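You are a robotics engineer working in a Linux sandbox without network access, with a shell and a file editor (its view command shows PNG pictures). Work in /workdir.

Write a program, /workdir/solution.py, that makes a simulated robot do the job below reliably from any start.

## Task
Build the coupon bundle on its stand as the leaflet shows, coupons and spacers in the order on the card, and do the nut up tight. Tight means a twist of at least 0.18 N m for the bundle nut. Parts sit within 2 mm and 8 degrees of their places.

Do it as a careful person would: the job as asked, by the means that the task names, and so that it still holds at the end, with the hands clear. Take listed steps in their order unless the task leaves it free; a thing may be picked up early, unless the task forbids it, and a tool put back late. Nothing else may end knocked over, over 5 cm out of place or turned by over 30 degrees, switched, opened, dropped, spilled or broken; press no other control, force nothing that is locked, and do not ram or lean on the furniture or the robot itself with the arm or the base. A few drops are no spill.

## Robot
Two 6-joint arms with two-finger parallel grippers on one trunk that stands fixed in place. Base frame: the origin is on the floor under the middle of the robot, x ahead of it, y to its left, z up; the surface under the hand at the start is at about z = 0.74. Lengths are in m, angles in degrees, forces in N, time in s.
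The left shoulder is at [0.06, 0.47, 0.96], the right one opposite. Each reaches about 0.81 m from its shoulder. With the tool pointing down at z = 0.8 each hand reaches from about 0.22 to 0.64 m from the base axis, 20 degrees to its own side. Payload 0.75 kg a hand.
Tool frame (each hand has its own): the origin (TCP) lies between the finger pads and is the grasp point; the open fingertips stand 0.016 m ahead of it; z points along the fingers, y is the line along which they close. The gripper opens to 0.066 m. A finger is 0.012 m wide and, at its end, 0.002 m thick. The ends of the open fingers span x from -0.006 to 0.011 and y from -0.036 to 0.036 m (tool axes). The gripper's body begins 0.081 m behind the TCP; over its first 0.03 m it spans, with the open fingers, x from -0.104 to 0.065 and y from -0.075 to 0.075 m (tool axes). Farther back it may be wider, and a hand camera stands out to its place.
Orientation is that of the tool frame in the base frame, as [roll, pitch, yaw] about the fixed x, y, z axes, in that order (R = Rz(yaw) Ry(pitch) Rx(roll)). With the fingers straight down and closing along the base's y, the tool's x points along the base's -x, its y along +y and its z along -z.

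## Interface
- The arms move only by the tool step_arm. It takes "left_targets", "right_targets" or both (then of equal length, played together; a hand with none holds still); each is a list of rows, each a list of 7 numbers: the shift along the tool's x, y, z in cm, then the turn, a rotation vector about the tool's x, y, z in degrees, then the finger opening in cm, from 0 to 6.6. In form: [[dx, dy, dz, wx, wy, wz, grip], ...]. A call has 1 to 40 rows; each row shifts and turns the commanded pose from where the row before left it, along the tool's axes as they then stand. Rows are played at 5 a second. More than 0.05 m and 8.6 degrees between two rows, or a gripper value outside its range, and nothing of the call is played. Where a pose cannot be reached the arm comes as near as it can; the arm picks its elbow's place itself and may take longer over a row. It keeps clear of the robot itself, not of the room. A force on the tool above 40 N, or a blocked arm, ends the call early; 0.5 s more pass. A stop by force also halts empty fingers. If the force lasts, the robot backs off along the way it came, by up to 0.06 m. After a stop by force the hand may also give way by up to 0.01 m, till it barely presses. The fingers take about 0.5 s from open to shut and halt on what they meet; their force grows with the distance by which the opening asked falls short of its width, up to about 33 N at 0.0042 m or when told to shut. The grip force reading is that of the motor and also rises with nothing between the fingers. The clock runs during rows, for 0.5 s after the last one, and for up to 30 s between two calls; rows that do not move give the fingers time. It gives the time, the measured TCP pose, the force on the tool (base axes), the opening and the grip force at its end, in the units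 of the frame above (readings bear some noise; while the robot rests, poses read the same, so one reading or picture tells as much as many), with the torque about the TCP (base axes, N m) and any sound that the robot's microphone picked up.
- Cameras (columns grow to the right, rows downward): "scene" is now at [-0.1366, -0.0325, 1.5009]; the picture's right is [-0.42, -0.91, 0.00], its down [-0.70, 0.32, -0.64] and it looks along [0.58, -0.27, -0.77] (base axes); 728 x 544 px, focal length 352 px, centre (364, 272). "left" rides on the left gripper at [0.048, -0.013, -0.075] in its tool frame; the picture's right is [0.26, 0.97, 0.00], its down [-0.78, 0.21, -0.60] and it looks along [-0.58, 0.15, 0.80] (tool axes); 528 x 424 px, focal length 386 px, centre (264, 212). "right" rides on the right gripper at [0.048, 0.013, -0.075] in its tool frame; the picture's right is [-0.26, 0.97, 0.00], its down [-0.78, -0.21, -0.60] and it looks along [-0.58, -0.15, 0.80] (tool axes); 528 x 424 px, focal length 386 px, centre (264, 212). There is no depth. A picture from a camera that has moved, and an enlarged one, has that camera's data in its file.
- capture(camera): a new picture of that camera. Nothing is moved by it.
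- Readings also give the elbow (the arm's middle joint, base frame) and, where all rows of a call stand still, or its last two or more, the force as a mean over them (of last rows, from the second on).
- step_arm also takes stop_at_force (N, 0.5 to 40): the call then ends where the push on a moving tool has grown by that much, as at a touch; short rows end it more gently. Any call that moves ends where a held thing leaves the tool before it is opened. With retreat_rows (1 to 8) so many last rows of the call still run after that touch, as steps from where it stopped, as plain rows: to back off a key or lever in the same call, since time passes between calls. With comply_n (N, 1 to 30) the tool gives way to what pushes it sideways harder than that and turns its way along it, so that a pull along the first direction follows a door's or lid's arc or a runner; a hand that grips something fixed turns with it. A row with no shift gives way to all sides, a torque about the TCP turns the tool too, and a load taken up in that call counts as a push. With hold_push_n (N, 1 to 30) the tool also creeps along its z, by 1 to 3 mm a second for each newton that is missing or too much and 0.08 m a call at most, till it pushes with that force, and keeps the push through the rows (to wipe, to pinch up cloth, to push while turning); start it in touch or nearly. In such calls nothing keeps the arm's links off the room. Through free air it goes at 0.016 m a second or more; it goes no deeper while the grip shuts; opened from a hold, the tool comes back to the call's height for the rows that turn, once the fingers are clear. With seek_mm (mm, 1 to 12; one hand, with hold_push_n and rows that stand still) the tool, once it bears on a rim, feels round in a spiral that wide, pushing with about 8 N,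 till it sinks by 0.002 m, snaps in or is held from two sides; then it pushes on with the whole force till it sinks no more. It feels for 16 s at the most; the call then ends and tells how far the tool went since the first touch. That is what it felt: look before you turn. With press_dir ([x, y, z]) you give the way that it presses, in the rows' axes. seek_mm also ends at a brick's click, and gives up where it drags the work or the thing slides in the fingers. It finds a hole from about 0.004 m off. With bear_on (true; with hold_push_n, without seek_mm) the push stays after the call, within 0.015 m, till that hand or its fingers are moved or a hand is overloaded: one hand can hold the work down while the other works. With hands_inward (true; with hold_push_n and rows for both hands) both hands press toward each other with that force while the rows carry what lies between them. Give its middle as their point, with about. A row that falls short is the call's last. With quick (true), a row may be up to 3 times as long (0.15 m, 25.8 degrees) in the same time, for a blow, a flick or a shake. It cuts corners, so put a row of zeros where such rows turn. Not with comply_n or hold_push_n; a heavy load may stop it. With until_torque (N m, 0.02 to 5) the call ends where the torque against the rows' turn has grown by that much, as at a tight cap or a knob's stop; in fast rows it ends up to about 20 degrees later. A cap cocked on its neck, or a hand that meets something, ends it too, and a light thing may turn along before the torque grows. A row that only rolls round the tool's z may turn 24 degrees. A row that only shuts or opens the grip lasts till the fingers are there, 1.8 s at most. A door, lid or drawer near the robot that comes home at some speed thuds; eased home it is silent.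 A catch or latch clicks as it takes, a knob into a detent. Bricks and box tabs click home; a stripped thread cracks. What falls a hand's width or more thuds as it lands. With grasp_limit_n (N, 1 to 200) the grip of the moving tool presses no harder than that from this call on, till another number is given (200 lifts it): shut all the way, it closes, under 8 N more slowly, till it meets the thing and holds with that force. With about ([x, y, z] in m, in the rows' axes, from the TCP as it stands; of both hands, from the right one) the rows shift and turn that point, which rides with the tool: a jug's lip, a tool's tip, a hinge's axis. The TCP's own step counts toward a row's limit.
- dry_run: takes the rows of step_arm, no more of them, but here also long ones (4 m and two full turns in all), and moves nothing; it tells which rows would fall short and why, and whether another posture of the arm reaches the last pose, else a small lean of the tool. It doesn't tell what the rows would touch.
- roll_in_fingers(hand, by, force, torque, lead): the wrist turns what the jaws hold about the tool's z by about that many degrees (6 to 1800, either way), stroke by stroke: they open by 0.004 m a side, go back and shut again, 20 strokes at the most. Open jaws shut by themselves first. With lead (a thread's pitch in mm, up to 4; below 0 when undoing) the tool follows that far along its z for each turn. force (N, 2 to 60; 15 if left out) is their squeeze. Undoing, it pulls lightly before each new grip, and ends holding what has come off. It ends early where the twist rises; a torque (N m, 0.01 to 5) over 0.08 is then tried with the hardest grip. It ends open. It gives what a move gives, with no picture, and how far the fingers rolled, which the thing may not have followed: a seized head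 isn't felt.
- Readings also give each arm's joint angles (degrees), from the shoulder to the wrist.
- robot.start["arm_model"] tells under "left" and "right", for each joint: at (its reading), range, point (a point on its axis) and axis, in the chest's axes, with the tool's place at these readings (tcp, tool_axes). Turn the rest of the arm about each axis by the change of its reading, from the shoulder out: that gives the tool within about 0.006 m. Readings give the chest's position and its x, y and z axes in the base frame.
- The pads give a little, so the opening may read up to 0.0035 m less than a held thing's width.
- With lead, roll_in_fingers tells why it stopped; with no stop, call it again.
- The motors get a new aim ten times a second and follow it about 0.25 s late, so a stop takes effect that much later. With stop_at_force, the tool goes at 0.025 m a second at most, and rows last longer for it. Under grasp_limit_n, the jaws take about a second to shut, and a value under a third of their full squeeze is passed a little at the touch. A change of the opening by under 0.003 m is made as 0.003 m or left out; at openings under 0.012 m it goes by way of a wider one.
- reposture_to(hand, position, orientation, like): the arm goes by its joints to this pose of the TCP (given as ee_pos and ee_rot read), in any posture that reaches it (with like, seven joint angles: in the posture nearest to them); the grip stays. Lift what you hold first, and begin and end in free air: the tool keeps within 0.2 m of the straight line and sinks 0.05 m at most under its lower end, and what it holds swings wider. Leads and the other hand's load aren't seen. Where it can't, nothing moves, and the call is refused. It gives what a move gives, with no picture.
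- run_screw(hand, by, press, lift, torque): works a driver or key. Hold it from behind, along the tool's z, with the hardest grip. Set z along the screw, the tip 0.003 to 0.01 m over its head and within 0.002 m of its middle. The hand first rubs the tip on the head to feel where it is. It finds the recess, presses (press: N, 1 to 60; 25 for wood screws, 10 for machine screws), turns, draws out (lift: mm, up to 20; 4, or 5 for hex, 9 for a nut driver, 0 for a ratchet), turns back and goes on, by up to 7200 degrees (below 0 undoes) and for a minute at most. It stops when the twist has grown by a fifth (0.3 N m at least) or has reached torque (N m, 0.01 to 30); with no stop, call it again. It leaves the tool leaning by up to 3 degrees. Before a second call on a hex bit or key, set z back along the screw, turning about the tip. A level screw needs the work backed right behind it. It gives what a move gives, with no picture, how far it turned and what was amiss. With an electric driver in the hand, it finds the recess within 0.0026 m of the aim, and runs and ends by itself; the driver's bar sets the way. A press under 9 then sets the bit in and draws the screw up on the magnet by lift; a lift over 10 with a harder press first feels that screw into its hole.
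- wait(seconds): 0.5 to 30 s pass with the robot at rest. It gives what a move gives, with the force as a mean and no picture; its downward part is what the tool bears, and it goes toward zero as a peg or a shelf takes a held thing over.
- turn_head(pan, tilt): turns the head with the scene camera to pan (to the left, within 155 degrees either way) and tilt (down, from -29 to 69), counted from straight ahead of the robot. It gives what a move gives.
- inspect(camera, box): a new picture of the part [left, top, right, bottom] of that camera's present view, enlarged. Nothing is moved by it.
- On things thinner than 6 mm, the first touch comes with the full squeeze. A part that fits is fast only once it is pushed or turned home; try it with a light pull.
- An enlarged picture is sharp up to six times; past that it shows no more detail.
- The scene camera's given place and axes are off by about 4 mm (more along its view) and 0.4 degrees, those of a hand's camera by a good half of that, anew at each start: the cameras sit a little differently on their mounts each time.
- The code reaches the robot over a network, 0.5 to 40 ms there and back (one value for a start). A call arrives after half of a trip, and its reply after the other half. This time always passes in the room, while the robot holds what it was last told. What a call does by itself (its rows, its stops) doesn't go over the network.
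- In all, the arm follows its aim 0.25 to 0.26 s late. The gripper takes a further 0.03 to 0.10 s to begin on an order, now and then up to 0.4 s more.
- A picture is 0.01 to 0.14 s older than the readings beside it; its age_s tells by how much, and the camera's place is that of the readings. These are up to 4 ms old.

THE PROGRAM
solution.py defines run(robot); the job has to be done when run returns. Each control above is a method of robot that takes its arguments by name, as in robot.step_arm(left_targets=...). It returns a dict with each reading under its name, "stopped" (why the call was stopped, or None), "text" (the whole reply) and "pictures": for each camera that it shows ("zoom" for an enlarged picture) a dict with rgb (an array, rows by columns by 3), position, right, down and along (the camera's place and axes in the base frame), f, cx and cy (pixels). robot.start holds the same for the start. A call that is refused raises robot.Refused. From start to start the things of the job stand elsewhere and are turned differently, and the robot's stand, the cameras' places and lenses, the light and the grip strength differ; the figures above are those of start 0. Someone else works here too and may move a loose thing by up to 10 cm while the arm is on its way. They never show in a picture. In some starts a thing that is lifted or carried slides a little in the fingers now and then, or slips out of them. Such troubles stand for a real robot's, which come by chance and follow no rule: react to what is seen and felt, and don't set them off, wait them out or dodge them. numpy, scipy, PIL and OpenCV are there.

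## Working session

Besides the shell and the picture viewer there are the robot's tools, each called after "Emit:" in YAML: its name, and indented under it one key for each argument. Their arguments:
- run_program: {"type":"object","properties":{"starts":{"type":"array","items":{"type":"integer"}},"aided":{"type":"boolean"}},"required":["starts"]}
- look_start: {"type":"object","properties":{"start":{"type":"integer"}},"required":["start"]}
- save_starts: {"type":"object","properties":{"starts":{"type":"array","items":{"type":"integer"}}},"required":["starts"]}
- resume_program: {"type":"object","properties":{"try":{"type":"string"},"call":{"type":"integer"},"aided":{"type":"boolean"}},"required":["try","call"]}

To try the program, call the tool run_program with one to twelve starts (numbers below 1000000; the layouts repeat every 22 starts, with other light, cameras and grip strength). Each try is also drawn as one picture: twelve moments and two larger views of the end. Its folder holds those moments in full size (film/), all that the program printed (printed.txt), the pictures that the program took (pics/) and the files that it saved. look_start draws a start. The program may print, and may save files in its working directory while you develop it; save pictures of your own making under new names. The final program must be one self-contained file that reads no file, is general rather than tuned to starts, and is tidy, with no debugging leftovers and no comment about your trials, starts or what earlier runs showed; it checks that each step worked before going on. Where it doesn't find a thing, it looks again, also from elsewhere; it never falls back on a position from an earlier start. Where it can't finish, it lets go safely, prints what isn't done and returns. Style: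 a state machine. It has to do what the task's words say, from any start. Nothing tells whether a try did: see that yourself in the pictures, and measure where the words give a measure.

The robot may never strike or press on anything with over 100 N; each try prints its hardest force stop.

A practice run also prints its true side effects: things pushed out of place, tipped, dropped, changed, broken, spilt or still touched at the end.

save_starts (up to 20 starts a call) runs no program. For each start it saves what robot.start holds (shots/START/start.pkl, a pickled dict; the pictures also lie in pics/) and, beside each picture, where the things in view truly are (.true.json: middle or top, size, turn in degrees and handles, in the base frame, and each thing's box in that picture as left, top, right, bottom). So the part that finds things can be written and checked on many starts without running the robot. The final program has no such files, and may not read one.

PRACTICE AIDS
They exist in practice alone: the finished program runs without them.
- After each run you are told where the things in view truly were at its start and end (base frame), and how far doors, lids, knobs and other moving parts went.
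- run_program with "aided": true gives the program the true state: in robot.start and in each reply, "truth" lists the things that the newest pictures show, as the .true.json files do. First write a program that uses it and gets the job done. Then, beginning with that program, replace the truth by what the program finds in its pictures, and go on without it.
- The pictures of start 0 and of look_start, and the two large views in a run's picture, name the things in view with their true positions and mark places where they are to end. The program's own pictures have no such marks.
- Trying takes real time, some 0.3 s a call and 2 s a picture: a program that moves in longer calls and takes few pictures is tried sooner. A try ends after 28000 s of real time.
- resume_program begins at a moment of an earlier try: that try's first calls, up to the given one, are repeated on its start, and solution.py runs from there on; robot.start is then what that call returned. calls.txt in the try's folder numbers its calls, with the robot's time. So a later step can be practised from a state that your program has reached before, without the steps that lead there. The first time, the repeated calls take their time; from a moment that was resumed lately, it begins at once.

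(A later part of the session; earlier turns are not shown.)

Emit:
run_program:
  starts: [410,411,412,413,414,415,416,417,418,419,420,421]
  aided: false

```text
start 410: the program ran to its end; ended at 1027 s after 558 calls; force stops 0; side effects: none; picture: runs/045_start410/film.png
truly, at the start (base frame, m): coupon stand middle [0.536, 0.01, 0.798], turned 99.0 degrees; end plate middle [0.447, 0.083, 0.756], turned 1.0 degrees; plastic spacer middle [0.508, -0.134, 0.75], turned 143.0 degrees; copper coupon middle [0.366, 0.124, 0.756], turned 2.0 degrees; brass spacer middle [0.624, -0.188, 0.744], turned -169.0 degrees; bronze coupon middle [0.443, 0.215, 0.756], turned 4.0 degrees; brass spacer middle [0.488, -0.193, 0.75], turned -23.0 degrees; brass coupon middle [0.364, 0.168, 0.756], turned 1.0 degrees; plastic spacer middle [0.589, -0.25, 0.744], turned 68.0 degrees; blued steel coupon middle [0.446, 0.127, 0.756], turned 3.0 degrees; cast iron coupon middle [0.368, 0.08, 0.756], turned 0.0 degrees; steel spacer middle [0.473, -0.047, 0.744], turned 123.0 degrees; aluminium coupon middle [0.444, 0.171, 0.756], turned 2.0 degrees; end plate middle [0.363, 0.212, 0.756], turned 3.0 degrees; bundle nut middle [0.322, -0.155, 0.747], turned -14.0 degrees; ribbed board middle [0.405, 0.148, 0.747], turned -88.0 degrees
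truly, at the end (base frame, m): coupon stand middle [0.258, 0.001, 0.798], turned -93.0 degrees; end plate middle [0.258, 0.001, 0.76], turned 87.0 degrees; copper coupon middle [0.258, 0.001, 0.772], turned 87.0 degrees; bronze coupon middle [0.258, 0.001, 0.783], turned 87.0 degrees; brass coupon middle [0.258, 0.001, 0.794], turned 87.0 degrees; blued steel coupon middle [0.258, 0.001, 0.805], turned 87.0 degrees; cast iron coupon middle [0.258, 0.002, 0.816], turned 86.0 degrees; aluminium coupon middle [0.258, 0.001, 0.827], turned 87.0 degrees; end plate middle [0.258, 0.001, 0.839], turned 86.0 degrees; bundle nut middle [0.258, 0.001, 0.848], turned -119.0 degrees

start 411: the program ran to its end; ended at 1335 s after 840 calls; force stops 0; side effects: none; picture: runs/045_start411/film.png
truly, at the start (base frame, m): coupon stand middle [0.543, 0.05, 0.798], turned -43.0 degrees; end plate middle [0.412, 0.216, 0.756], turned -30.0 degrees; plastic spacer middle [0.356, 0.001, 0.744], turned -152.0 degrees; copper coupon middle [0.364, 0.294, 0.756], turned -29.0 degrees; brass spacer middle [0.57, -0.168, 0.75], turned -77.0 degrees; bronze coupon middle [0.476, 0.332, 0.756], turned -27.0 degrees; brass spacer middle [0.486, 0.146, 0.744], turned 123.0 degrees; brass coupon middle [0.385, 0.332, 0.756], turned -30.0 degrees; plastic spacer middle [0.524, 0.128, 0.744], turned 36.0 degrees; blued steel coupon middle [0.434, 0.255, 0.756], turned -28.0 degrees; steel spacer middle [0.625, -0.173, 0.744], turned 87.0 degrees; cast iron coupon middle [0.342, 0.255, 0.756], turned -31.0 degrees; steel spacer middle [0.546, -0.283, 0.744], turned 94.0 degrees; aluminium coupon middle [0.455, 0.293, 0.756], turned -29.0 degrees; plastic spacer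 middle [0.305, -0.155, 0.744], turned -174.0 degrees; end plate middle [0.406, 0.371, 0.756], turned -28.0 degrees
truly, at the end (base frame, m): coupon stand middle [0.257, -0.002, 0.798], turned -103.0 degrees; end plate middle [0.258, -0.003, 0.76], turned 77.0 degrees; copper coupon middle [0.257, -0.002, 0.772], turned 77.0 degrees; bronze coupon middle [0.257, -0.002, 0.783], turned -103.0 degrees; brass spacer middle [0.257, -0.002, 0.777], turned 142.0 degrees; brass coupon middle [0.257, -0.003, 0.794], turned -103.0 degrees; plastic spacer middle [0.257, -0.003, 0.833], turned 52.0 degrees; blued steel coupon middle [0.257, -0.003, 0.805], turned 76.0 degrees; cast iron coupon middle [0.257, -0.003, 0.816], turned 76.0 degrees; aluminium coupon middle [0.257, -0.003, 0.827], turned -105.0 degrees; end plate middle [0.257, -0.003, 0.839], turned -105.0 degrees; bundle nut middle [0.257, -0.002, 0.848], turned -5.0 degrees; ribbed board middle [0.409, 0.294, 0.747], turned -119.0 degrees

start 412: the program ran to its end; ended at 987 s after 540 calls; force stops 0; side effects: none; picture: runs/045_start412/film.png
truly, at the start (base frame, m): coupon stand middle [0.395, -0.091, 0.798], turned -92.0 degrees; end plate middle [0.545, 0.097, 0.756], turned 6.0 degrees; plastic spacer middle [0.621, -0.306, 0.744], turned 40.0 degrees; copper coupon middle [0.46, 0.131, 0.756], turned 7.0 degrees; brass spacer middle [0.561, -0.102, 0.744], turned -161.0 degrees; bronze coupon middle [0.528, 0.228, 0.756], turned 9.0 degrees; brass spacer middle [0.49, -0.248, 0.75], turned -38.0 degrees; brass coupon middle [0.455, 0.174, 0.756], turned 6.0 degrees; plastic spacer middle [0.355, -0.343, 0.744], turned 125.0 degrees; blued steel coupon middle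 [0.54, 0.141, 0.756], turned 8.0 degrees; steel spacer middle [0.535, -0.05, 0.744], turned 73.0 degrees; cast iron coupon middle [0.466, 0.087, 0.756], turned 5.0 degrees; steel spacer middle [0.478, -0.123, 0.744], turned -177.0 degrees; aluminium coupon middle [0.534, 0.185, 0.756], turned 7.0 degrees; plastic spacer middle [0.644, -0.085, 0.744], turned -179.0 degrees; end plate middle [0.449, 0.218, 0.756], turned 8.0 degrees
truly, at the end (base frame, m): coupon stand middle [0.288, 0.003, 0.798], turned -90.0 degrees; end plate middle [0.288, 0.002, 0.839], turned 89.0 degrees; copper coupon middle [0.288, 0.003, 0.772], turned 91.0 degrees; bronze coupon middle [0.288, 0.003, 0.783], turned 90.0 degrees; brass coupon middle [0.288, 0.003, 0.794], turned 90.0 degrees; blued steel coupon middle [0.288, 0.003, 0.805], turned 90.0 degrees; cast iron coupon middle [0.288, 0.003, 0.816], turned 90.0 degrees; aluminium coupon middle [0.288, 0.003, 0.827], turned 90.0 degrees; end plate middle [0.288, 0.003, 0.76], turned 90.0 degrees; bundle nut middle [0.288, 0.003, 0.848], turned -78.0 degrees

start 413: the program ran to its end; ended at 1075 s after 591 calls; force stops 0; side effects: none; picture: runs/045_start413/film.png
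truly, at the start (base frame, m): coupon stand middle [0.585, -0.042, 0.798], turned -140.0 degrees; end plate middle [0.545, 0.157, 0.756], turned -17.0 degrees; copper coupon middle [0.48, 0.222, 0.756], turned -16.0 degrees; brass spacer middle [0.629, 0.067, 0.744], turned -21.0 degrees; bronze coupon middle [0.581, 0.284, 0.756], turned -14.0 degrees; brass spacer middle [0.593, -0.305, 0.744], turned -151.0 degrees; brass coupon middle [0.492, 0.264, 0.756], turned -17.0 degrees; plastic spacer middle [0.429, -0.065, 0.744], turned -166.0 degrees; blued steel coupon middle [0.557, 0.2, 0.756], turned -15.0 degrees; cast iron coupon middle [0.468, 0.179, 0.756], turned -18.0 degrees; steel spacer middle [0.599, -0.126, 0.744], turned 143.0 degrees; aluminium coupon middle [0.569, 0.242, 0.756], turned -16.0 degrees; plastic spacer middle [0.47, -0.036, 0.744], turned -7.0 degrees; end plate middle [0.504, 0.306, 0.756], turned -15.0 degrees; bundle nut middle [0.645, -0.247, 0.747], turned 31.0 degrees; ribbed board middle [0.524, 0.232, 0.747], turned -106.0 degrees
truly, at the end (base frame, m): coupon stand middle [0.254, 0.0, 0.798], turned -91.0 degrees; end plate middle [0.253, 0.0, 0.76], turned 88.0 degrees; copper coupon middle [0.253, 0.0, 0.772], turned 88.0 degrees; brass spacer middle [0.253, 0.0, 0.777], turned 22.0 degrees; bronze coupon middle [0.254, 0.0, 0.783], turned 89.0 degrees; brass coupon middle [0.254, 0.0, 0.794], turned 89.0 degrees; blued steel coupon middle [0.254, 0.0, 0.805], turned 89.0 degrees; cast iron coupon middle [0.253, 0.0, 0.816], turned 89.0 degrees; aluminium coupon middle [0.254, 0.0, 0.827], turned 89.0 degrees; end plate middle [0.254, 0.0, 0.839], turned 88.0 degrees; bundle nut middle [0.254, 0.0, 0.848], turned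 28.0 degrees

start 414: the program ran to its end; ended at 969 s after 528 calls; force stops 0; side effects: none; picture: runs/045_start414/film.png
truly, at the start (base frame, m): coupon stand middle [0.553, -0.196, 0.798], turned -47.0 degrees; end plate middle [0.51, -0.034, 0.756], turned -4.0 degrees; plastic spacer middle [0.688, -0.274, 0.744], turned 131.0 degrees; copper coupon middle [0.433, 0.015, 0.756], turned -3.0 degrees; brass spacer middle [0.422, -0.313, 0.744], turned 137.0 degrees; bronze coupon middle [0.518, 0.098, 0.756], turned -1.0 degrees; brass spacer middle [0.65, -0.251, 0.744], turned -134.0 degrees; brass coupon middle [0.436, 0.059, 0.756], turned -4.0 degrees; plastic spacer middle [0.511, -0.429, 0.75], turned -124.0 degrees; blued steel coupon middle [0.513, 0.01, 0.756], turned -2.0 degrees; steel spacer middle [0.284, -0.403, 0.744], turned -69.0 degrees; cast iron coupon middle [0.43, -0.029, 0.756], turned -5.0 degrees; steel spacer middle [0.368, -0.356, 0.744], turned -106.0 degrees; aluminium coupon middle [0.516, 0.054, 0.756], turned -3.0 degrees; plastic spacer middle [0.518, -0.116, 0.744], turned -35.0 degrees; end plate middle [0.438, 0.103, 0.756], turned -2.0 degrees
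truly, at the end (base frame, m): coupon stand middle [0.27, 0.004, 0.798], turned -92.0 degrees; end plate middle [0.27, 0.004, 0.839], turned -93.0 degrees; copper coupon middle [0.27, 0.004, 0.772], turned 88.0 degrees; bronze coupon middle [0.271, 0.004, 0.783], turned 89.0 degrees; brass coupon middle [0.27, 0.004, 0.794], turned 87.0 degrees; blued steel coupon middle [0.27, 0.004, 0.805], turned 88.0 degrees; cast iron coupon middle [0.27, 0.004, 0.816], turned -92.0 degrees; aluminium coupon middle [0.27, 0.004, 0.827], turned 87.0 degrees; end plate middle [0.27, 0.004, 0.76], turned 88.0 degrees; bundle nut middle [0.27, 0.004, 0.848], turned 29.0 degrees

start 415: the program ran to its end; ended at 1104 s after 619 calls; force stops 0; side effects: none; picture: runs/045_start415/film.png
truly, at the start (base frame, m): coupon stand middle [0.578, 0.021, 0.798], turned -73.0 degrees; end plate middle [0.6, 0.147, 0.756], turned 9.0 degrees; plastic spacer middle [0.489, -0.273, 0.75], turned 131.0 degrees; copper coupon middle [0.513, 0.176, 0.756], turned 10.0 degrees; brass spacer middle [0.587, -0.234, 0.744], turned -131.0 degrees; bronze coupon middle [0.577, 0.277, 0.756], turned 12.0 degrees; brass coupon middle [0.506, 0.219, 0.756], turned 9.0 degrees; plastic spacer middle [0.439, -0.044, 0.744], turned 1.0 degrees; blued steel coupon middle [0.592, 0.19, 0.756], turned 11.0 degrees; steel spacer middle [0.666, -0.119, 0.744], turned -158.0 degrees; cast iron coupon middle [0.521, 0.133, 0.756], turned 8.0 degrees; steel spacer middle [0.552, -0.056, 0.744], turned 120.0 degrees; aluminium coupon middle [0.584, 0.233, 0.756], turned 10.0 degrees; plastic spacer middle [0.359, -0.202, 0.744], turned -109.0 degrees; end plate middle [0.498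, 0.262, 0.756], turned 11.0 degrees; bundle nut middle [0.505, 0.008, 0.747], turned 94.0 degrees
truly, at the end (base frame, m): coupon stand middle [0.298, 0.005, 0.798], turned -93.0 degrees; end plate middle [0.297, 0.005, 0.839], turned 86.0 degrees; copper coupon middle [0.298, 0.005, 0.772], turned 87.0 degrees; bronze coupon middle [0.298, 0.005, 0.783], turned 87.0 degrees; brass coupon middle [0.297, 0.005, 0.794], turned 88.0 degrees; blued steel coupon middle [0.298, 0.005, 0.805], turned 87.0 degrees; cast iron coupon middle [0.297, 0.005, 0.816], turned 85.0 degrees; aluminium coupon middle [0.298, 0.005, 0.827], turned 86.0 degrees; end plate middle [0.298, 0.005, 0.76], turned 87.0 degrees; bundle nut middle [0.298, 0.005, 0.848], turned 97.0 degrees

start 416: the program ran to its end; ended at 1009 s after 564 calls; force stops 0; side effects: none; picture: runs/045_start416/film.png
truly, at the start (base frame, m): coupon stand middle [0.448, -0.173, 0.798], turned -163.0 degrees; end plate middle [0.484, -0.03, 0.756], turned -15.0 degrees; copper coupon middle [0.417, 0.032, 0.756], turned -14.0 degrees; brass spacer middle [0.611, -0.327, 0.744], turned 6.0 degrees; bronze coupon middle [0.516, 0.098, 0.756], turned -12.0 degrees; brass spacer middle [0.524, -0.192, 0.744], turned 99.0 degrees; brass coupon middle [0.428, 0.075, 0.756], turned -15.0 degrees; plastic spacer middle [0.41, -0.352, 0.744], turned 161.0 degrees; blued steel coupon middle [0.495, 0.013, 0.756], turned -13.0 degrees; steel spacer middle [0.613, -0.111, 0.744], turned 55.0 degrees; cast iron coupon middle [0.407, -0.011, 0.756], turned -16.0 degrees; steel spacer middle [0.651, -0.258, 0.744], turned -29.0 degrees; aluminium coupon middle [0.505, 0.056, 0.756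], turned -14.0 degrees; plastic spacer middle [0.651, -0.406, 0.744], turned 79.0 degrees; end plate middle [0.438, 0.117, 0.756], turned -13.0 degrees; bundle nut middle [0.611, -0.632, 0.747], turned 42.0 degrees
truly, at the end (base frame, m): coupon stand middle [0.269, -0.011, 0.798], turned -91.0 degrees; end plate middle [0.269, -0.011, 0.839], turned -92.0 degrees; copper coupon middle [0.269, -0.011, 0.772], turned 89.0 degrees; bronze coupon middle [0.269, -0.011, 0.783], turned 89.0 degrees; brass coupon middle [0.269, -0.011, 0.794], turned 89.0 degrees; blued steel coupon middle [0.269, -0.011, 0.805], turned -91.0 degrees; cast iron coupon middle [0.269, -0.011, 0.816], turned -91.0 degrees; aluminium coupon middle [0.269, -0.011, 0.827], turned 87.0 degrees; end plate middle [0.27, -0.011, 0.76], turned 89.0 degrees; bundle nut middle [0.269, -0.011, 0.848], turned 16.0 degrees; spacer board middle [0.51, -0.4, 0.743], turned -90.0 degrees

start 417: the program ran to its end; ended at 1022 s after 550 calls; force stops 0; side effects: none; picture: runs/045_start417/film.png
truly, at the start (base frame, m): coupon stand middle [0.48, 0.004, 0.798], turned 96.0 degrees; end plate middle [0.474, 0.099, 0.756], turned -10.0 degrees; plastic spacer middle [0.336, -0.08, 0.744], turned -95.0 degrees; copper coupon middle [0.402, 0.155, 0.756], turned -9.0 degrees; brass spacer middle [0.374, -0.041, 0.744], turned -171.0 degrees; bronze coupon middle [0.495, 0.229, 0.756], turned -7.0 degrees; brass spacer middle [0.324, -0.176, 0.744], turned -48.0 degrees; brass coupon middle [0.409, 0.198, 0.756], turned -10.0 degrees; plastic spacer middle [0.585, -0.242, 0.75], turned -113.0 degrees; blued steel coupon middle [0.481, 0.142, 0.756], turned -8.0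 degrees; cast iron coupon middle [0.395, 0.112, 0.756], turned -11.0 degrees; aluminium coupon middle [0.488, 0.186, 0.756], turned -9.0 degrees; plastic spacer middle [0.583, -0.071, 0.744], turned -146.0 degrees; end plate middle [0.416, 0.242, 0.756], turned -8.0 degrees; bundle nut middle [0.593, 0.02, 0.747], turned 24.0 degrees; ribbed board middle [0.445, 0.17, 0.747], turned -99.0 degrees
truly, at the end (base frame, m): coupon stand middle [0.272, -0.047, 0.798], turned -92.0 degrees; end plate middle [0.272, -0.047, 0.76], turned 89.0 degrees; copper coupon middle [0.272, -0.047, 0.772], turned 89.0 degrees; bronze coupon middle [0.273, -0.047, 0.783], turned 89.0 degrees; brass coupon middle [0.273, -0.047, 0.794], turned 88.0 degrees; blued steel coupon middle [0.273, -0.047, 0.805], turned 88.0 degrees; cast iron coupon middle [0.272, -0.047, 0.816], turned 88.0 degrees; aluminium coupon middle [0.273, -0.047, 0.827], turned 88.0 degrees; end plate middle [0.272, -0.047, 0.839], turned 87.0 degrees; bundle nut middle [0.272, -0.047, 0.848], turned 70.0 degrees

start 418: the program ran to its end; ended at 1062 s after 591 calls; force stops 0; side effects: none; picture: runs/045_start418/film.png
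truly, at the start (base frame, m): coupon stand middle [0.556, -0.143, 0.798], turned -96.0 degrees; end plate middle [0.502, -0.029, 0.756], turned -21.0 degrees; plastic spacer middle [0.528, -0.273, 0.744], turned 36.0 degrees; copper coupon middle [0.441, 0.039, 0.756], turned -20.0 degrees; brass spacer middle [0.599, -0.239, 0.744], turned -172.0 degrees; bronze coupon middle [0.546, 0.095, 0.756], turned -18.0 degrees; brass spacer middle [0.344, -0.391, 0.75], turned -78.0 degrees; brass coupon middle [0.456, 0.08, 0.756], turned -21.0 degrees; blued steel coupon middle [0.517, 0.012, 0.756], turned -19.0 degrees; cast iron coupon middle [0.426, -0.002, 0.756], turned -22.0 degrees; steel spacer middle [0.6, -0.328, 0.744], turned -131.0 degrees; aluminium coupon middle [0.531, 0.053, 0.756], turned -20.0 degrees; plastic spacer middle [0.572, -0.434, 0.744], turned 132.0 degrees; end plate middle [0.471, 0.122, 0.756], turned -19.0 degrees; bundle nut middle [0.529, -0.631, 0.747], turned -117.0 degrees; ribbed board middle [0.486, 0.046, 0.747], turned -110.0 degrees
truly, at the end (base frame, m): coupon stand middle [0.268, -0.003, 0.798], turned -90.0 degrees; end plate middle [0.268, -0.003, 0.76], turned -90.0 degrees; copper coupon middle [0.268, -0.003, 0.772], turned 90.0 degrees; bronze coupon middle [0.268, -0.003, 0.783], turned -89.0 degrees; brass coupon middle [0.268, -0.003, 0.794], turned 91.0 degrees; blued steel coupon middle [0.268, -0.003, 0.805], turned -90.0 degrees; cast iron coupon middle [0.268, -0.003, 0.816], turned -90.0 degrees; aluminium coupon middle [0.268, -0.004, 0.827], turned -90.0 degrees; end plate middle [0.268, -0.004, 0.839], turned 89.0 degrees; bundle nut middle [0.268, -0.003, 0.848], turned -154.0 degrees; spacer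 board middle [0.383, -0.333, 0.743], turned -125.0 degrees

start 419: the program ran to its end; ended at 1107 s after 578 calls; force stops 0; side effects: none; picture: runs/045_start419/film.png
truly, at the start (base frame, m): coupon stand middle [0.59, -0.106, 0.798], turned -104.0 degrees; end plate middle [0.493, 0.016, 0.756], turned -6.0 degrees; plastic spacer middle [0.577, -0.252, 0.744], turned 101.0 degrees; copper coupon middle [0.417, 0.067, 0.756], turned -5.0 degrees; brass spacer middle [0.598, -0.32, 0.744], turned -115.0 degrees; bronze coupon middle [0.504, 0.148, 0.756], turned -3.0 degrees; brass spacer middle [0.616, -0.237, 0.744], turned 175.0 degrees; brass coupon middle [0.42, 0.111, 0.756], turned -6.0 degrees; plastic spacer middle [0.681, -0.29, 0.744], turned 143.0 degrees; blued steel coupon middle [0.496, 0.06, 0.756], turned -4.0 degrees; cast iron coupon middle [0.413, 0.023, 0.756], turned -7.0 degrees; steel spacer middle [0.437, -0.302, 0.747], turned 125.0 degrees; aluminium coupon middle [0.5, 0.104, 0.756], turned -5.0 degrees; plastic spacer middle [0.432, -0.201, 0.744], turned -50.0 degrees; end plate middle [0.424, 0.154, 0.756], turned -4.0 degrees; bundle nut middle [0.468, -0.101, 0.747], turned 121.0 degrees
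truly, at the end (base frame, m): coupon stand middle [0.258, 0.005, 0.798], turned -89.0 degrees; end plate middle [0.258, 0.004, 0.839], turned 89.0 degrees; copper coupon middle [0.258, 0.005, 0.772], turned 91.0 degrees; bronze coupon middle [0.258, 0.005, 0.783], turned 91.0 degrees; brass coupon middle [0.258, 0.005, 0.794], turned 90.0 degrees; blued steel coupon middle [0.258, 0.005, 0.805], turned 90.0 degrees; cast iron coupon middle [0.258, 0.004, 0.816], turned -90.0 degrees; aluminium coupon middle [0.258, 0.004, 0.827], turned 90.0 degrees; end plate middle [0.258, 0.005, 0.76], turned 91.0 degrees; bundle nut middle [0.258, 0.005, 0.848], turned 18.0 degrees; spacer board middle [0.501, -0.384, 0.743], turned -82.0 degrees

start 420: the program ran to its end; ended at 1148 s after 703 calls; force stops 0; side effects: none; picture: runs/045_start420/film.png
truly, at the start (base frame, m): coupon stand middle [0.382, -0.23, 0.798], turned 69.0 degrees; end plate middle [0.524, -0.068, 0.756], turned -7.0 degrees; plastic spacer middle [0.469, -0.251, 0.744], turned -111.0 degrees; copper coupon middle [0.449, -0.016, 0.756], turned -6.0 degrees; brass spacer middle [0.422, -0.573, 0.744], turned -75.0 degrees; bronze coupon middle [0.538, 0.063, 0.756], turned -4.0 degrees; brass spacer middle [0.523, -0.241, 0.744], turned 106.0 degrees; brass coupon middle [0.454, 0.028, 0.756], turned -7.0 degrees; plastic spacer middle [0.375, -0.449, 0.744], turned -98.0 degrees; blued steel coupon middle [0.529, -0.024, 0.756], turned -5.0 degrees; steel spacer middle [0.597, -0.201, 0.744], turned -115.0 degrees; cast iron coupon middle [0.445, -0.06, 0.756], turned -8.0 degrees; steel spacer middle [0.681, -0.208, 0.744], turned 69.0 degrees; aluminium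 coupon middle [0.533, 0.019, 0.756], turned -6.0 degrees; plastic spacer middle [0.507, -0.569, 0.744], turned 32.0 degrees; end plate middle [0.458, 0.071, 0.756], turned -5.0 degrees
truly, at the end (base frame, m): coupon stand middle [0.293, -0.001, 0.798], turned -87.0 degrees; end plate middle [0.292, -0.001, 0.839], turned -89.0 degrees; copper coupon middle [0.293, -0.002, 0.772], turned -87.0 degrees; bronze coupon middle [0.293, -0.002, 0.783], turned 93.0 degrees; brass coupon middle [0.293, -0.001, 0.794], turned 93.0 degrees; blued steel coupon middle [0.292, -0.001, 0.805], turned -87.0 degrees; cast iron coupon middle [0.292, -0.001, 0.816], turned 92.0 degrees; aluminium coupon middle [0.292, -0.001, 0.827], turned -88.0 degrees; end plate middle [0.293, -0.001, 0.76], turned 93.0 degrees; bundle nut middle [0.293, -0.001, 0.848], turned -6.0 degrees; spacer board middle [0.51, -0.4, 0.743], turned -90.0 degrees

start 421: the program ran to its end; ended at 1033 s after 589 calls; force stops 0; side effects: none; picture: runs/045_start421/film.png
truly, at the start (base frame, m): coupon stand middle [0.443, 0.073, 0.798], turned -33.0 degrees; end plate middle [0.631, 0.304, 0.756], turned 36.0 degrees; plastic spacer middle [0.427, -0.103, 0.744], turned 95.0 degrees; copper coupon middle [0.541, 0.291, 0.756], turned 37.0 degrees; brass spacer middle [0.602, 0.056, 0.744], turned 90.0 degrees; bronze coupon middle [0.552, 0.409, 0.756], turned 39.0 degrees; brass spacer middle [0.518, 0.064, 0.744], turned -73.0 degrees; brass coupon middle [0.514, 0.326, 0.756], turned 36.0 degrees; plastic spacer middle [0.399, -0.042, 0.744], turned -50.0 degrees; blued steel coupon middle [0.605, 0.339, 0.756], turned 38.0 degrees; steel spacer middle [0.503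, 0.188, 0.744], turned -104.0 degrees; cast iron coupon middle [0.567, 0.256, 0.756], turned 35.0 degrees; steel spacer middle [0.47, -0.129, 0.744], turned -167.0 degrees; aluminium coupon middle [0.578, 0.374, 0.756], turned 37.0 degrees; end plate middle [0.488, 0.361, 0.756], turned 38.0 degrees; bundle nut middle [0.625, -0.247, 0.747], turned -94.0 degrees
truly, at the end (base frame, m): coupon stand middle [0.251, -0.018, 0.798], turned -91.0 degrees; end plate middle [0.251, -0.019, 0.839], turned 88.0 degrees; copper coupon middle [0.251, -0.018, 0.772], turned 89.0 degrees; bronze coupon middle [0.251, -0.019, 0.783], turned 89.0 degrees; brass coupon middle [0.251, -0.018, 0.794], turned 89.0 degrees; blued steel coupon middle [0.25, -0.019, 0.805], turned 89.0 degrees; steel spacer middle [0.25, -0.018, 0.822], turned -69.0 degrees; cast iron coupon middle [0.251, -0.018, 0.816], turned 89.0 degrees; aluminium coupon middle [0.251, -0.018, 0.827], turned 89.0 degrees; end plate middle [0.251, -0.019, 0.76], turned 89.0 degrees; bundle nut middle [0.251, -0.018, 0.848], turned -148.0 degrees
```

```bash
cd /workdir; cmp solution.py final_045.py && echo same; for d in runs/045_*; do echo "$d printed=$(wc -c < $d/printed.txt) turn_head=$(grep -c turn_head $d/calls.txt) reposture=$(grep -c reposture $d/calls.txt)"; cmp -s $d/solution.py solution.py || echo DIFF; done; cat runs/045_start411/printed.txt | head; tail -25 runs/045_start411/calls.txt | cut -c1-220; grep -n "turn_head\|reposture" runs/045_start411/calls.txt runs/045_start420/calls.txt | cut -c1-200
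```

```text
same
runs/045_start410 printed=0 turn_head=3 reposture=3
runs/045_start411 printed=0 turn_head=4 reposture=4
runs/045_start412 printed=0 turn_head=4 reposture=3
runs/045_start413 printed=0 turn_head=3 reposture=3
runs/045_start414 printed=0 turn_head=3 reposture=3
runs/045_start415 printed=0 turn_head=4 reposture=3
runs/045_start416 printed=0 turn_head=3 reposture=3
runs/045_start417 printed=0 turn_head=3 reposture=3
runs/045_start418 printed=0 turn_head=4 reposture=4
runs/045_start419 printed=0 turn_head=4 reposture=3
runs/045_start420 printed=0 turn_head=5 reposture=3
runs/045_start421 printed=0 turn_head=4 reposture=3
816 1306.5 s step_arm
817 1307.6 s step_arm
818 1308.7 s step_arm
819 1309.6 s step_arm
820 1309.6 s inspect
821 1310.9 s step_arm
822 1311.8 s step_arm
823 1312.7 s step_arm
824 1313.6 s step_arm
825 1314.7 s step_arm
826 1315.8 s step_arm
827 1316.8 s step_arm
828 1317.5 s step_arm
829 1318.2 s step_arm
830 1318.9 s step_arm
831 1319.7 s step_arm
832 1320.4 s step_arm
833 1321.1 s step_arm
834 1322.2 s step_arm
835 1323.3 s step_arm
836 1325.0 s step_arm
837 1325.8 s reposture_to
838 1327.5 s step_arm
839 1327.5 s inspect
840 1335.2 s step_arm
runs/045_start411/calls.txt:3:3 1.9 s reposture_to
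runs/045_start411/calls.txt:5:5 5.2 s reposture_to
runs/045_start411/calls.txt:7:7 9.9 s turn_head
runs/045_start411/calls.txt:10:10 11.0 s turn_head
runs/045_start411/calls.txt:75:75 166.1 s turn_head
runs/045_start411/calls.txt:760:760 1174.8 s reposture_to
runs/045_start411/calls.txt:762:762 1180.4 s turn_head
runs/045_start411/calls.txt:837:837 1325.8 s reposture_to
runs/045_start420/calls.txt:3:3 1.8 s reposture_to
runs/045_start420/calls.txt:5:5 6.2 s reposture_to
runs/045_start420/calls.txt:7:7 9.9 s turn_head
runs/045_start420/calls.txt:10:10 11.0 s turn_head
runs/045_start420/calls.txt:58:58 129.1 s turn_head
runs/045_start420/calls.txt:308:308 551.1 s turn_head
runs/045_start420/calls.txt:332:332 586.7 s turn_head
runs/045_start420/calls.txt:700:700 1138.5 s reposture_to
```

View /workdir/runs/045_start411/film.png

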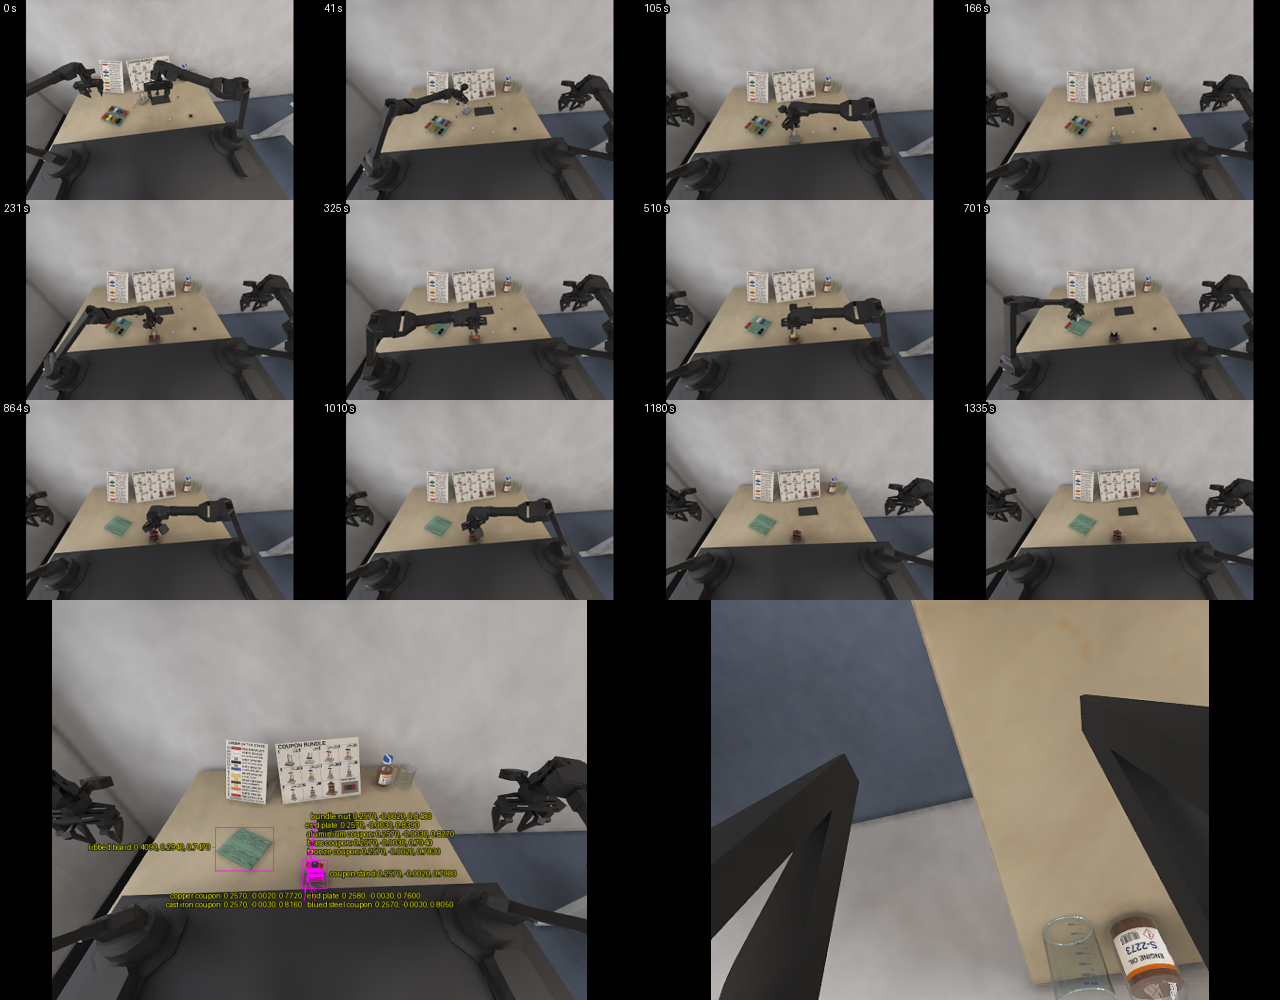

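```bash
cd /workdir; cat tools/sheet.py; awk '$2>790' runs/045_start411/calls.txt | awk '{printf "%s:%s%s ", $1, $2, ($4=="step_arm"?"":"("substr($4,1,4)")")} END {print ""}' | fold -w 220; python3 tools/sheet.py 045_start411 800 1340 8
```

```text
"""sheet.py RUN t0 t1 [cols] [filter]: contact sheet of a try's pictures (no recording needed)"""
import sys,glob,os,cv2,numpy as np
run,t0,t1=sys.argv[1],float(sys.argv[2]),float(sys.argv[3]); cols=int(sys.argv[4]) if len(sys.argv)>4 else 5
calls=[l.split() for l in open(f'/workdir/runs/{run}/calls.txt')]
shots=[c for c in calls if c[3] in('capture','inspect')]
fs=[f for f in sorted(glob.glob(f'/workdir/runs/{run}/pics/*.png'),key=lambda f:int(os.path.basename(f).split('_')[0])) if not os.path.basename(f).startswith('000')]
assert len(fs)==len(shots),(len(fs),len(shots))
W=1600//cols; H=W*4//5; ims=[]
for c,f in zip(shots,fs):
    if t0<=float(c[1])<=t1:
        im=cv2.resize(cv2.imread(f),(W,H),interpolation=cv2.INTER_AREA); im=(255*(im/255.)**.75).astype(np.uint8)
        cv2.putText(im,f'#{c[0]} {c[1]} {os.path.basename(f)[:-4]}',(3,14),0,.45,(0,255,255)); ims.append(im)
while len(ims)%cols: ims.append(np.zeros((H,W,3),np.uint8))
cv2.imwrite('/workdir/view/a.png',np.vstack([np.hstack(ims[i:i+cols]) for i in range(0,len(ims),cols)])); print(len(ims))
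429:792.4 430:793.3 431:794.2 432:795.1 433:796.0 434:796.9 435:798.6 436:800.4 437:800.4(insp) 438:802.3 439:804.2 440:806.0 441:806.0(insp) 442:813.8 443:816.9 444:817.0(insp) 445:820.4 446:822.1 447:823.7 448:825.0 44
9:825.9 450:831.8 451:831.8(insp) 452:832.2(insp) 453:836.7 454:837.6 455:838.5 456:840.3 457:841.6 458:841.6(insp) 459:843.7 460:844.6 461:847.4 462:847.4(insp) 463:848.7 464:849.6 465:850.8 466:851.9 467:857.6 468:858.
7 469:859.6 470:860.5 471:863.8 472:863.8(insp) 473:865.1 474:866.0 475:866.9 476:868.0 477:869.1 478:874.9 479:876.0 480:877.1 481:880.4 482:880.4(insp) 483:881.7 484:882.6 485:883.5 486:884.4 487:885.5 488:886.6 489:89
2.4 490:893.5 491:894.6 492:895.5 493:898.8 494:898.8(insp) 495:900.1 496:901.0 497:902.1 498:903.2 499:908.9 500:910.0 501:911.1 502:914.5 503:914.5(insp) 504:915.8 505:916.9 506:918.0 507:923.7 508:924.8 509:925.9 510:
926.9 511:927.8 512:931.1 513:931.1(insp) 514:932.5 515:933.4 516:934.3 517:935.2 518:936.3 519:937.4 520:943.1 521:944.2 522:945.4 523:946.3 524:949.6 525:949.6(insp) 526:950.9 527:952.0 528:953.1 529:959.0 530:960.2 53
1:961.3 532:962.2 533:963.1 534:966.6 535:966.6(insp) 536:967.9 537:968.8 538:969.7 539:970.8 540:971.9 541:974.1 542:975.2 543:976.3 544:977.2 545:977.2(insp) 546:978.7 547:979.8 548:980.5 549:981.2 550:982.0 551:982.6 
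552:983.4 553:984.1 554:984.8 555:985.9 556:987.0 557:987.9 558:988.8 559:989.7 560:989.7(insp) 561:991.0 562:991.9 563:992.9 564:993.8 565:994.7 566:995.8 567:996.9 568:997.7 569:998.8 570:999.9 571:1000.9 572:1001.8 57
3:1003.4 574:1003.4(insp) 575:1004.6 576:1005.6 577:1006.5 578:1007.6 579:1008.7 580:1010.0 581:1011.1 582:1012.0 583:1013.3 584:1013.3(insp) 585:1015.0 586:1016.1 587:1016.8 588:1017.5 589:1018.2 590:1019.3 591:1020.4 5
92:1021.3 593:1022.3 594:1023.9 595:1023.9(insp) 596:1025.2 597:1026.1 598:1027.0 599:1027.9 600:1028.8 601:1029.9 602:1031.0 603:1032.3 604:1033.4 605:1034.5 606:1035.5 607:1036.8 608:1036.8(insp) 609:1038.1 610:1039.0 
611:1039.9 612:1040.8 613:1041.7 614:1042.8 615:1044.0 616:1044.7 617:1045.4 618:1046.3 619:1047.0 620:1047.7 621:1048.4 622:1049.1 623:1050.2 624:1051.3 625:1052.2 626:1052.2(insp) 627:1053.7 628:1054.8 629:1055.5 630:1
056.5 631:1057.6 632:1058.7 633:1059.6 634:1061.1 635:1061.1(insp) 636:1062.4 637:1063.3 638:1064.2 639:1065.2 640:1066.3 641:1067.4 642:1068.8 643:1069.9 644:1071.0 645:1072.1 646:1072.2(insp) 647:1073.4 648:1074.4 649:
1075.5 650:1076.6 651:1077.3 652:1078.0 653:1078.7 654:1079.4 655:1080.1 656:1080.8 657:1081.6 658:1082.3 659:1083.0 660:1083.7 661:1084.5 662:1085.2 663:1086.3 664:1087.5 665:1088.4 666:1089.3 667:1090.4 668:1090.4(insp
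) 669:1091.7 670:1092.6 671:1093.6 672:1094.5 673:1095.4 674:1096.5 675:1097.6 676:1098.3 677:1099.0 678:1099.7 679:1100.5 680:1101.2 681:1101.9 682:1102.6 683:1103.3 684:1104.4 685:1105.5 686:1106.4 687:1107.3 688:1108.
3 689:1108.3(insp) 690:1109.7 691:1110.8 692:1111.5 693:1112.3 694:1113.2 695:1113.9 696:1114.6 697:1115.3 698:1116.0 699:1116.7 700:1117.6 701:1118.5 702:1119.3 703:1120.0 704:1120.8 705:1121.6 706:1122.3 707:1123.0 708
:1123.7 709:1124.5 710:1125.4 711:1126.5 712:1127.6 713:1128.5 714:1130.7 715:1130.7(insp) 716:1132.2 717:1133.3 718:1134.5 719:1135.6 720:1136.7 721:1138.0 722:1138.0(insp) 723:1139.3 724:1140.2 725:1141.1 726:1142.0 72
7:1143.0 728:1144.1 729:1145.2 730:1145.9 731:1146.6 732:1147.3 733:1148.5 734:1149.6 735:1150.5 736:1152.0 737:1152.1(insp) 738:1153.3 739:1154.2 740:1155.4 741:1156.5 742:1157.7 743:1158.8 744:1159.7 745:1161.0 746:116
1.0(insp) 747:1162.3 748:1163.2 749:1164.2 750:1165.3 751:1166.4 752:1167.1 753:1167.8 754:1168.5 755:1169.2 756:1170.3 757:1171.4 758:1173.1 759:1174.1 760:1174.8(repo) 761:1179.4 762:1180.4(turn) 763:1180.4(capt) 764:1
180.5(insp) 765:1180.5(insp) 766:1180.5(insp) 767:1180.6(insp) 768:1180.6(insp) 769:1180.6(insp) 770:1180.7(insp) 771:1180.7(insp) 772:1199.9 773:1199.9(insp) 774:1213.3 775:1213.3(insp) 776:1231.3 777:1235.0 778:1235.0(
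insp) 779:1249.5 780:1249.6(insp) 781:1264.5 782:1268.7 783:1268.7(insp) 784:1276.0 785:1278.0 786:1279.1 787:1280.0 788:1282.1 789:1282.1(insp) 790:1283.4 791:1284.3 792:1285.4 793:1286.5 794:1287.7 795:1288.8 796:1290.
0 797:1290.9 798:1291.8 799:1293.1 800:1293.1(insp) 801:1294.4 802:1295.3 803:1296.2 804:1297.2 805:1298.3 806:1299.4 807:1300.1 808:1300.8 809:1301.5 810:1302.2 811:1302.9 812:1303.6 813:1304.3 814:1305.1 815:1305.8 816
:1306.5 817:1307.6 818:1308.7 819:1309.6 820:1309.6(insp) 821:1310.9 822:1311.8 823:1312.7 824:1313.6 825:1314.7 826:1315.8 827:1316.8 828:1317.5 829:1318.2 830:1318.9 831:1319.7 832:1320.4 833:1321.1 834:1322.2 835:1323
.3 836:1325.0 837:1325.8(repo) 838:1327.5 839:1327.5(insp) 840:1335.2 
48
```

View /workdir/view/a.png

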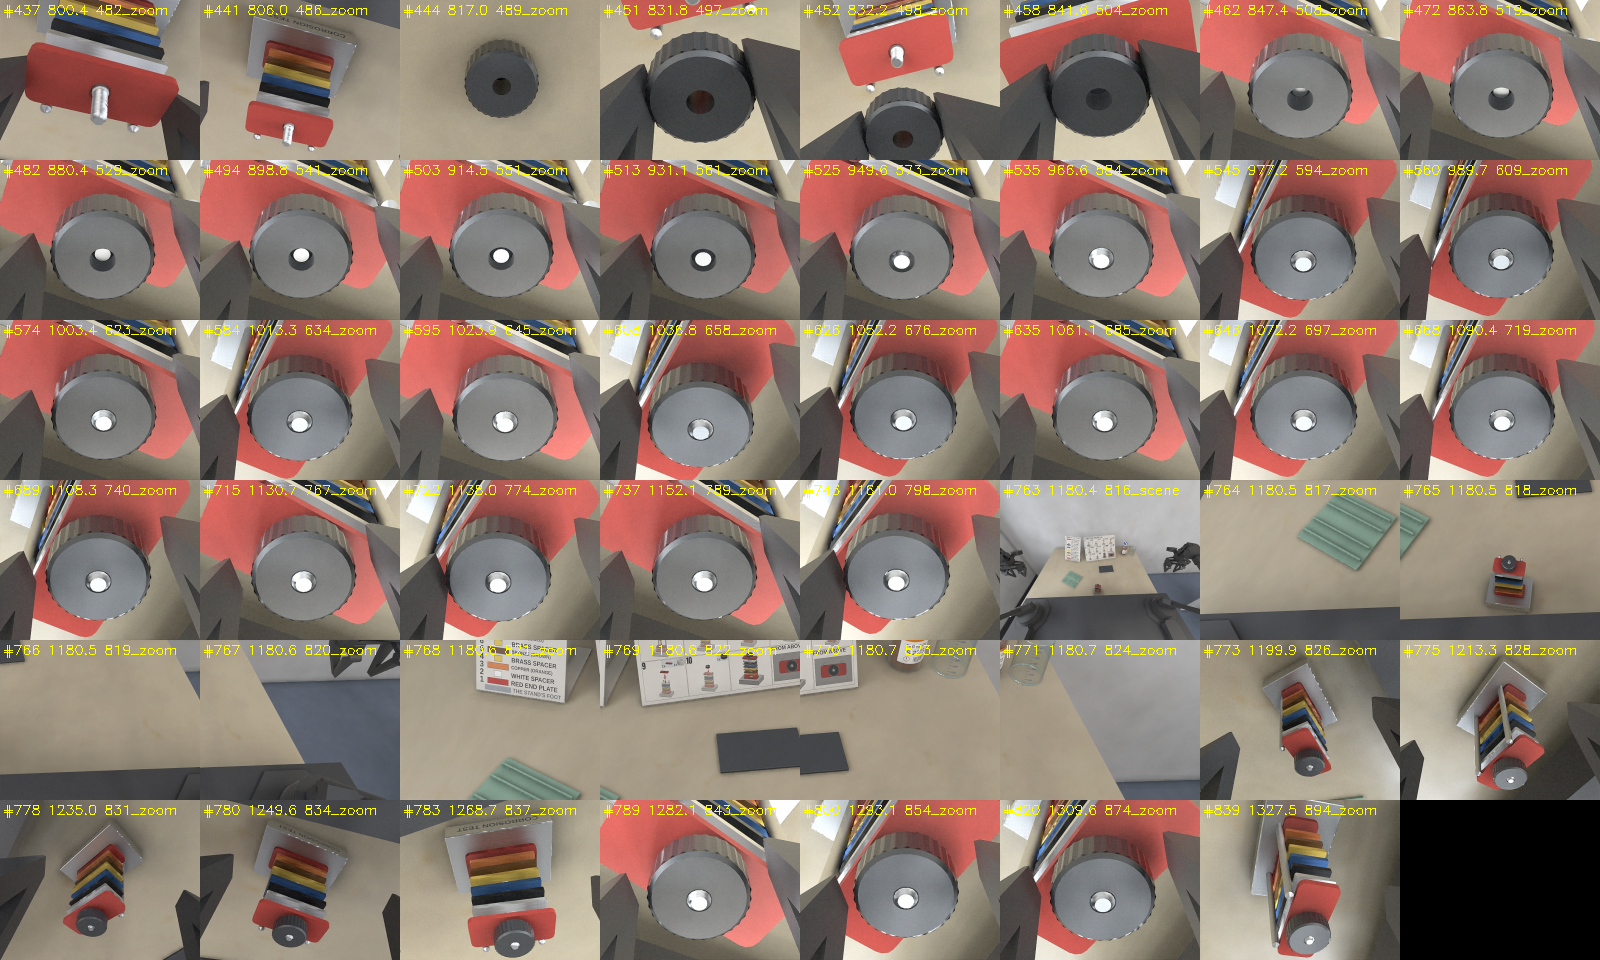

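```bash
cd /workdir; for s in 410 412 413 414 415 416 417 418 419 420 421; do echo "$s: $(grep 'turn_head\|reposture' runs/045_start$s/calls.txt | awk '{printf "%s@%s(%s) ", $1,$2,substr($4,1,4)}')"; done; ls runs/045_start411 runs/045_start411/pics | head -20
cat > tools/sheets.py <<'E'
"""sheets.py out RUN:t ...: for each, the last 5 hand pictures before t and the first 3 after"""
import sys,glob,os,cv2,numpy as np
rows=[]
for spec in sys.argv[2:]:
    run,t=spec.split(':'); t=float(t)
    calls=[l.split() for l in open(f'/workdir/runs/{run}/calls.txt')]
    shots=[c for c in calls if c[3] in('capture','inspect')]
    fs=[f for f in sorted(glob.glob(f'/workdir/runs/{run}/pics/*.png'),key=lambda f:int(os.path.basename(f).split('_')[0])) if not os.path.basename(f).startswith('000')]
    Z=list(zip(shots,fs)); pre=[z for z in Z if float(z[0][1])<t-0.5][-5:]; post=[z for z in Z if float(z[0][1])>t+1.5][:3]
    ims=[]
    for c,f in pre+post:
        im=cv2.resize(cv2.imread(f),(200,160),interpolation=cv2.INTER_AREA); im=(255*(im/255.)**.75).astype(np.uint8)
        cv2.putText(im,f'{run[-3:]} #{c[0]} {c[1]}',(3,14),0,.45,(0,255,255)); ims.append(im)
    rows.append(np.hstack(ims))
cv2.imwrite(sys.argv[1],np.vstack(rows))
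E
specs=""; for s in 412 415 418 419 420 421; do for t in $(grep turn_head runs/045_start$s/calls.txt | tail -n +4 | awk '{print $2}'); do specs="$specs 045_start$s:$t"; done; done; echo $specs; python3 tools/sheets.py view/b.png $specs
```

```text
410: 3@1.9(repo) 5@5.5(repo) 7@9.9(turn) 10@11.1(turn) 75@174.7(turn) 555@1015.7(repo) 
412: 3@1.8(repo) 5@5.7(repo) 7@10.0(turn) 10@11.1(turn) 59@125.4(turn) 96@189.8(turn) 537@977.3(repo) 
413: 3@2.0(repo) 5@5.8(repo) 7@10.2(turn) 10@11.3(turn) 76@170.6(turn) 588@1065.2(repo) 
414: 3@1.9(repo) 5@6.2(repo) 7@9.7(turn) 10@10.8(turn) 58@129.5(turn) 525@959.3(repo) 
415: 3@1.9(repo) 5@5.6(repo) 7@10.0(turn) 10@11.1(turn) 75@167.3(turn) 495@907.7(turn) 616@1094.9(repo) 
416: 3@1.8(repo) 5@5.9(repo) 7@9.8(turn) 10@10.9(turn) 59@126.2(turn) 561@999.6(repo) 
417: 3@1.8(repo) 5@5.5(repo) 7@9.9(turn) 10@11.1(turn) 58@128.3(turn) 547@1012.3(repo) 
418: 3@2.0(repo) 5@6.5(repo) 7@10.3(turn) 10@11.4(turn) 34@59.6(repo) 36@64.9(turn) 84@199.6(turn) 588@1052.2(repo) 
419: 3@1.8(repo) 5@5.9(repo) 7@9.8(turn) 10@10.9(turn) 75@170.5(turn) 262@544.2(turn) 575@1098.7(repo) 
420: 3@1.8(repo) 5@6.2(repo) 7@9.9(turn) 10@11.0(turn) 58@129.1(turn) 308@551.1(turn) 332@586.7(turn) 700@1138.5(repo) 
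421: 3@2.1(repo) 5@5.4(repo) 7@10.4(turn) 10@11.5(turn) 58@127.2(turn) 112@214.8(turn) 586@1023.4(repo) 
runs/045_start411:
calls.txt
film
film.png
pics
printed.txt
solution.py

runs/045_start411/pics:
000_left.json
000_left.png
000_right.json
000_right.png
000_scene.json
000_scene.png
001_left.json
001_left.png
002_right.json
002_right.png
009_scene.json
045_start412:189.8 045_start415:907.7 045_start418:199.6 045_start419:544.2 045_start420:551.1 045_start420:586.7 045_start421:214.8
```

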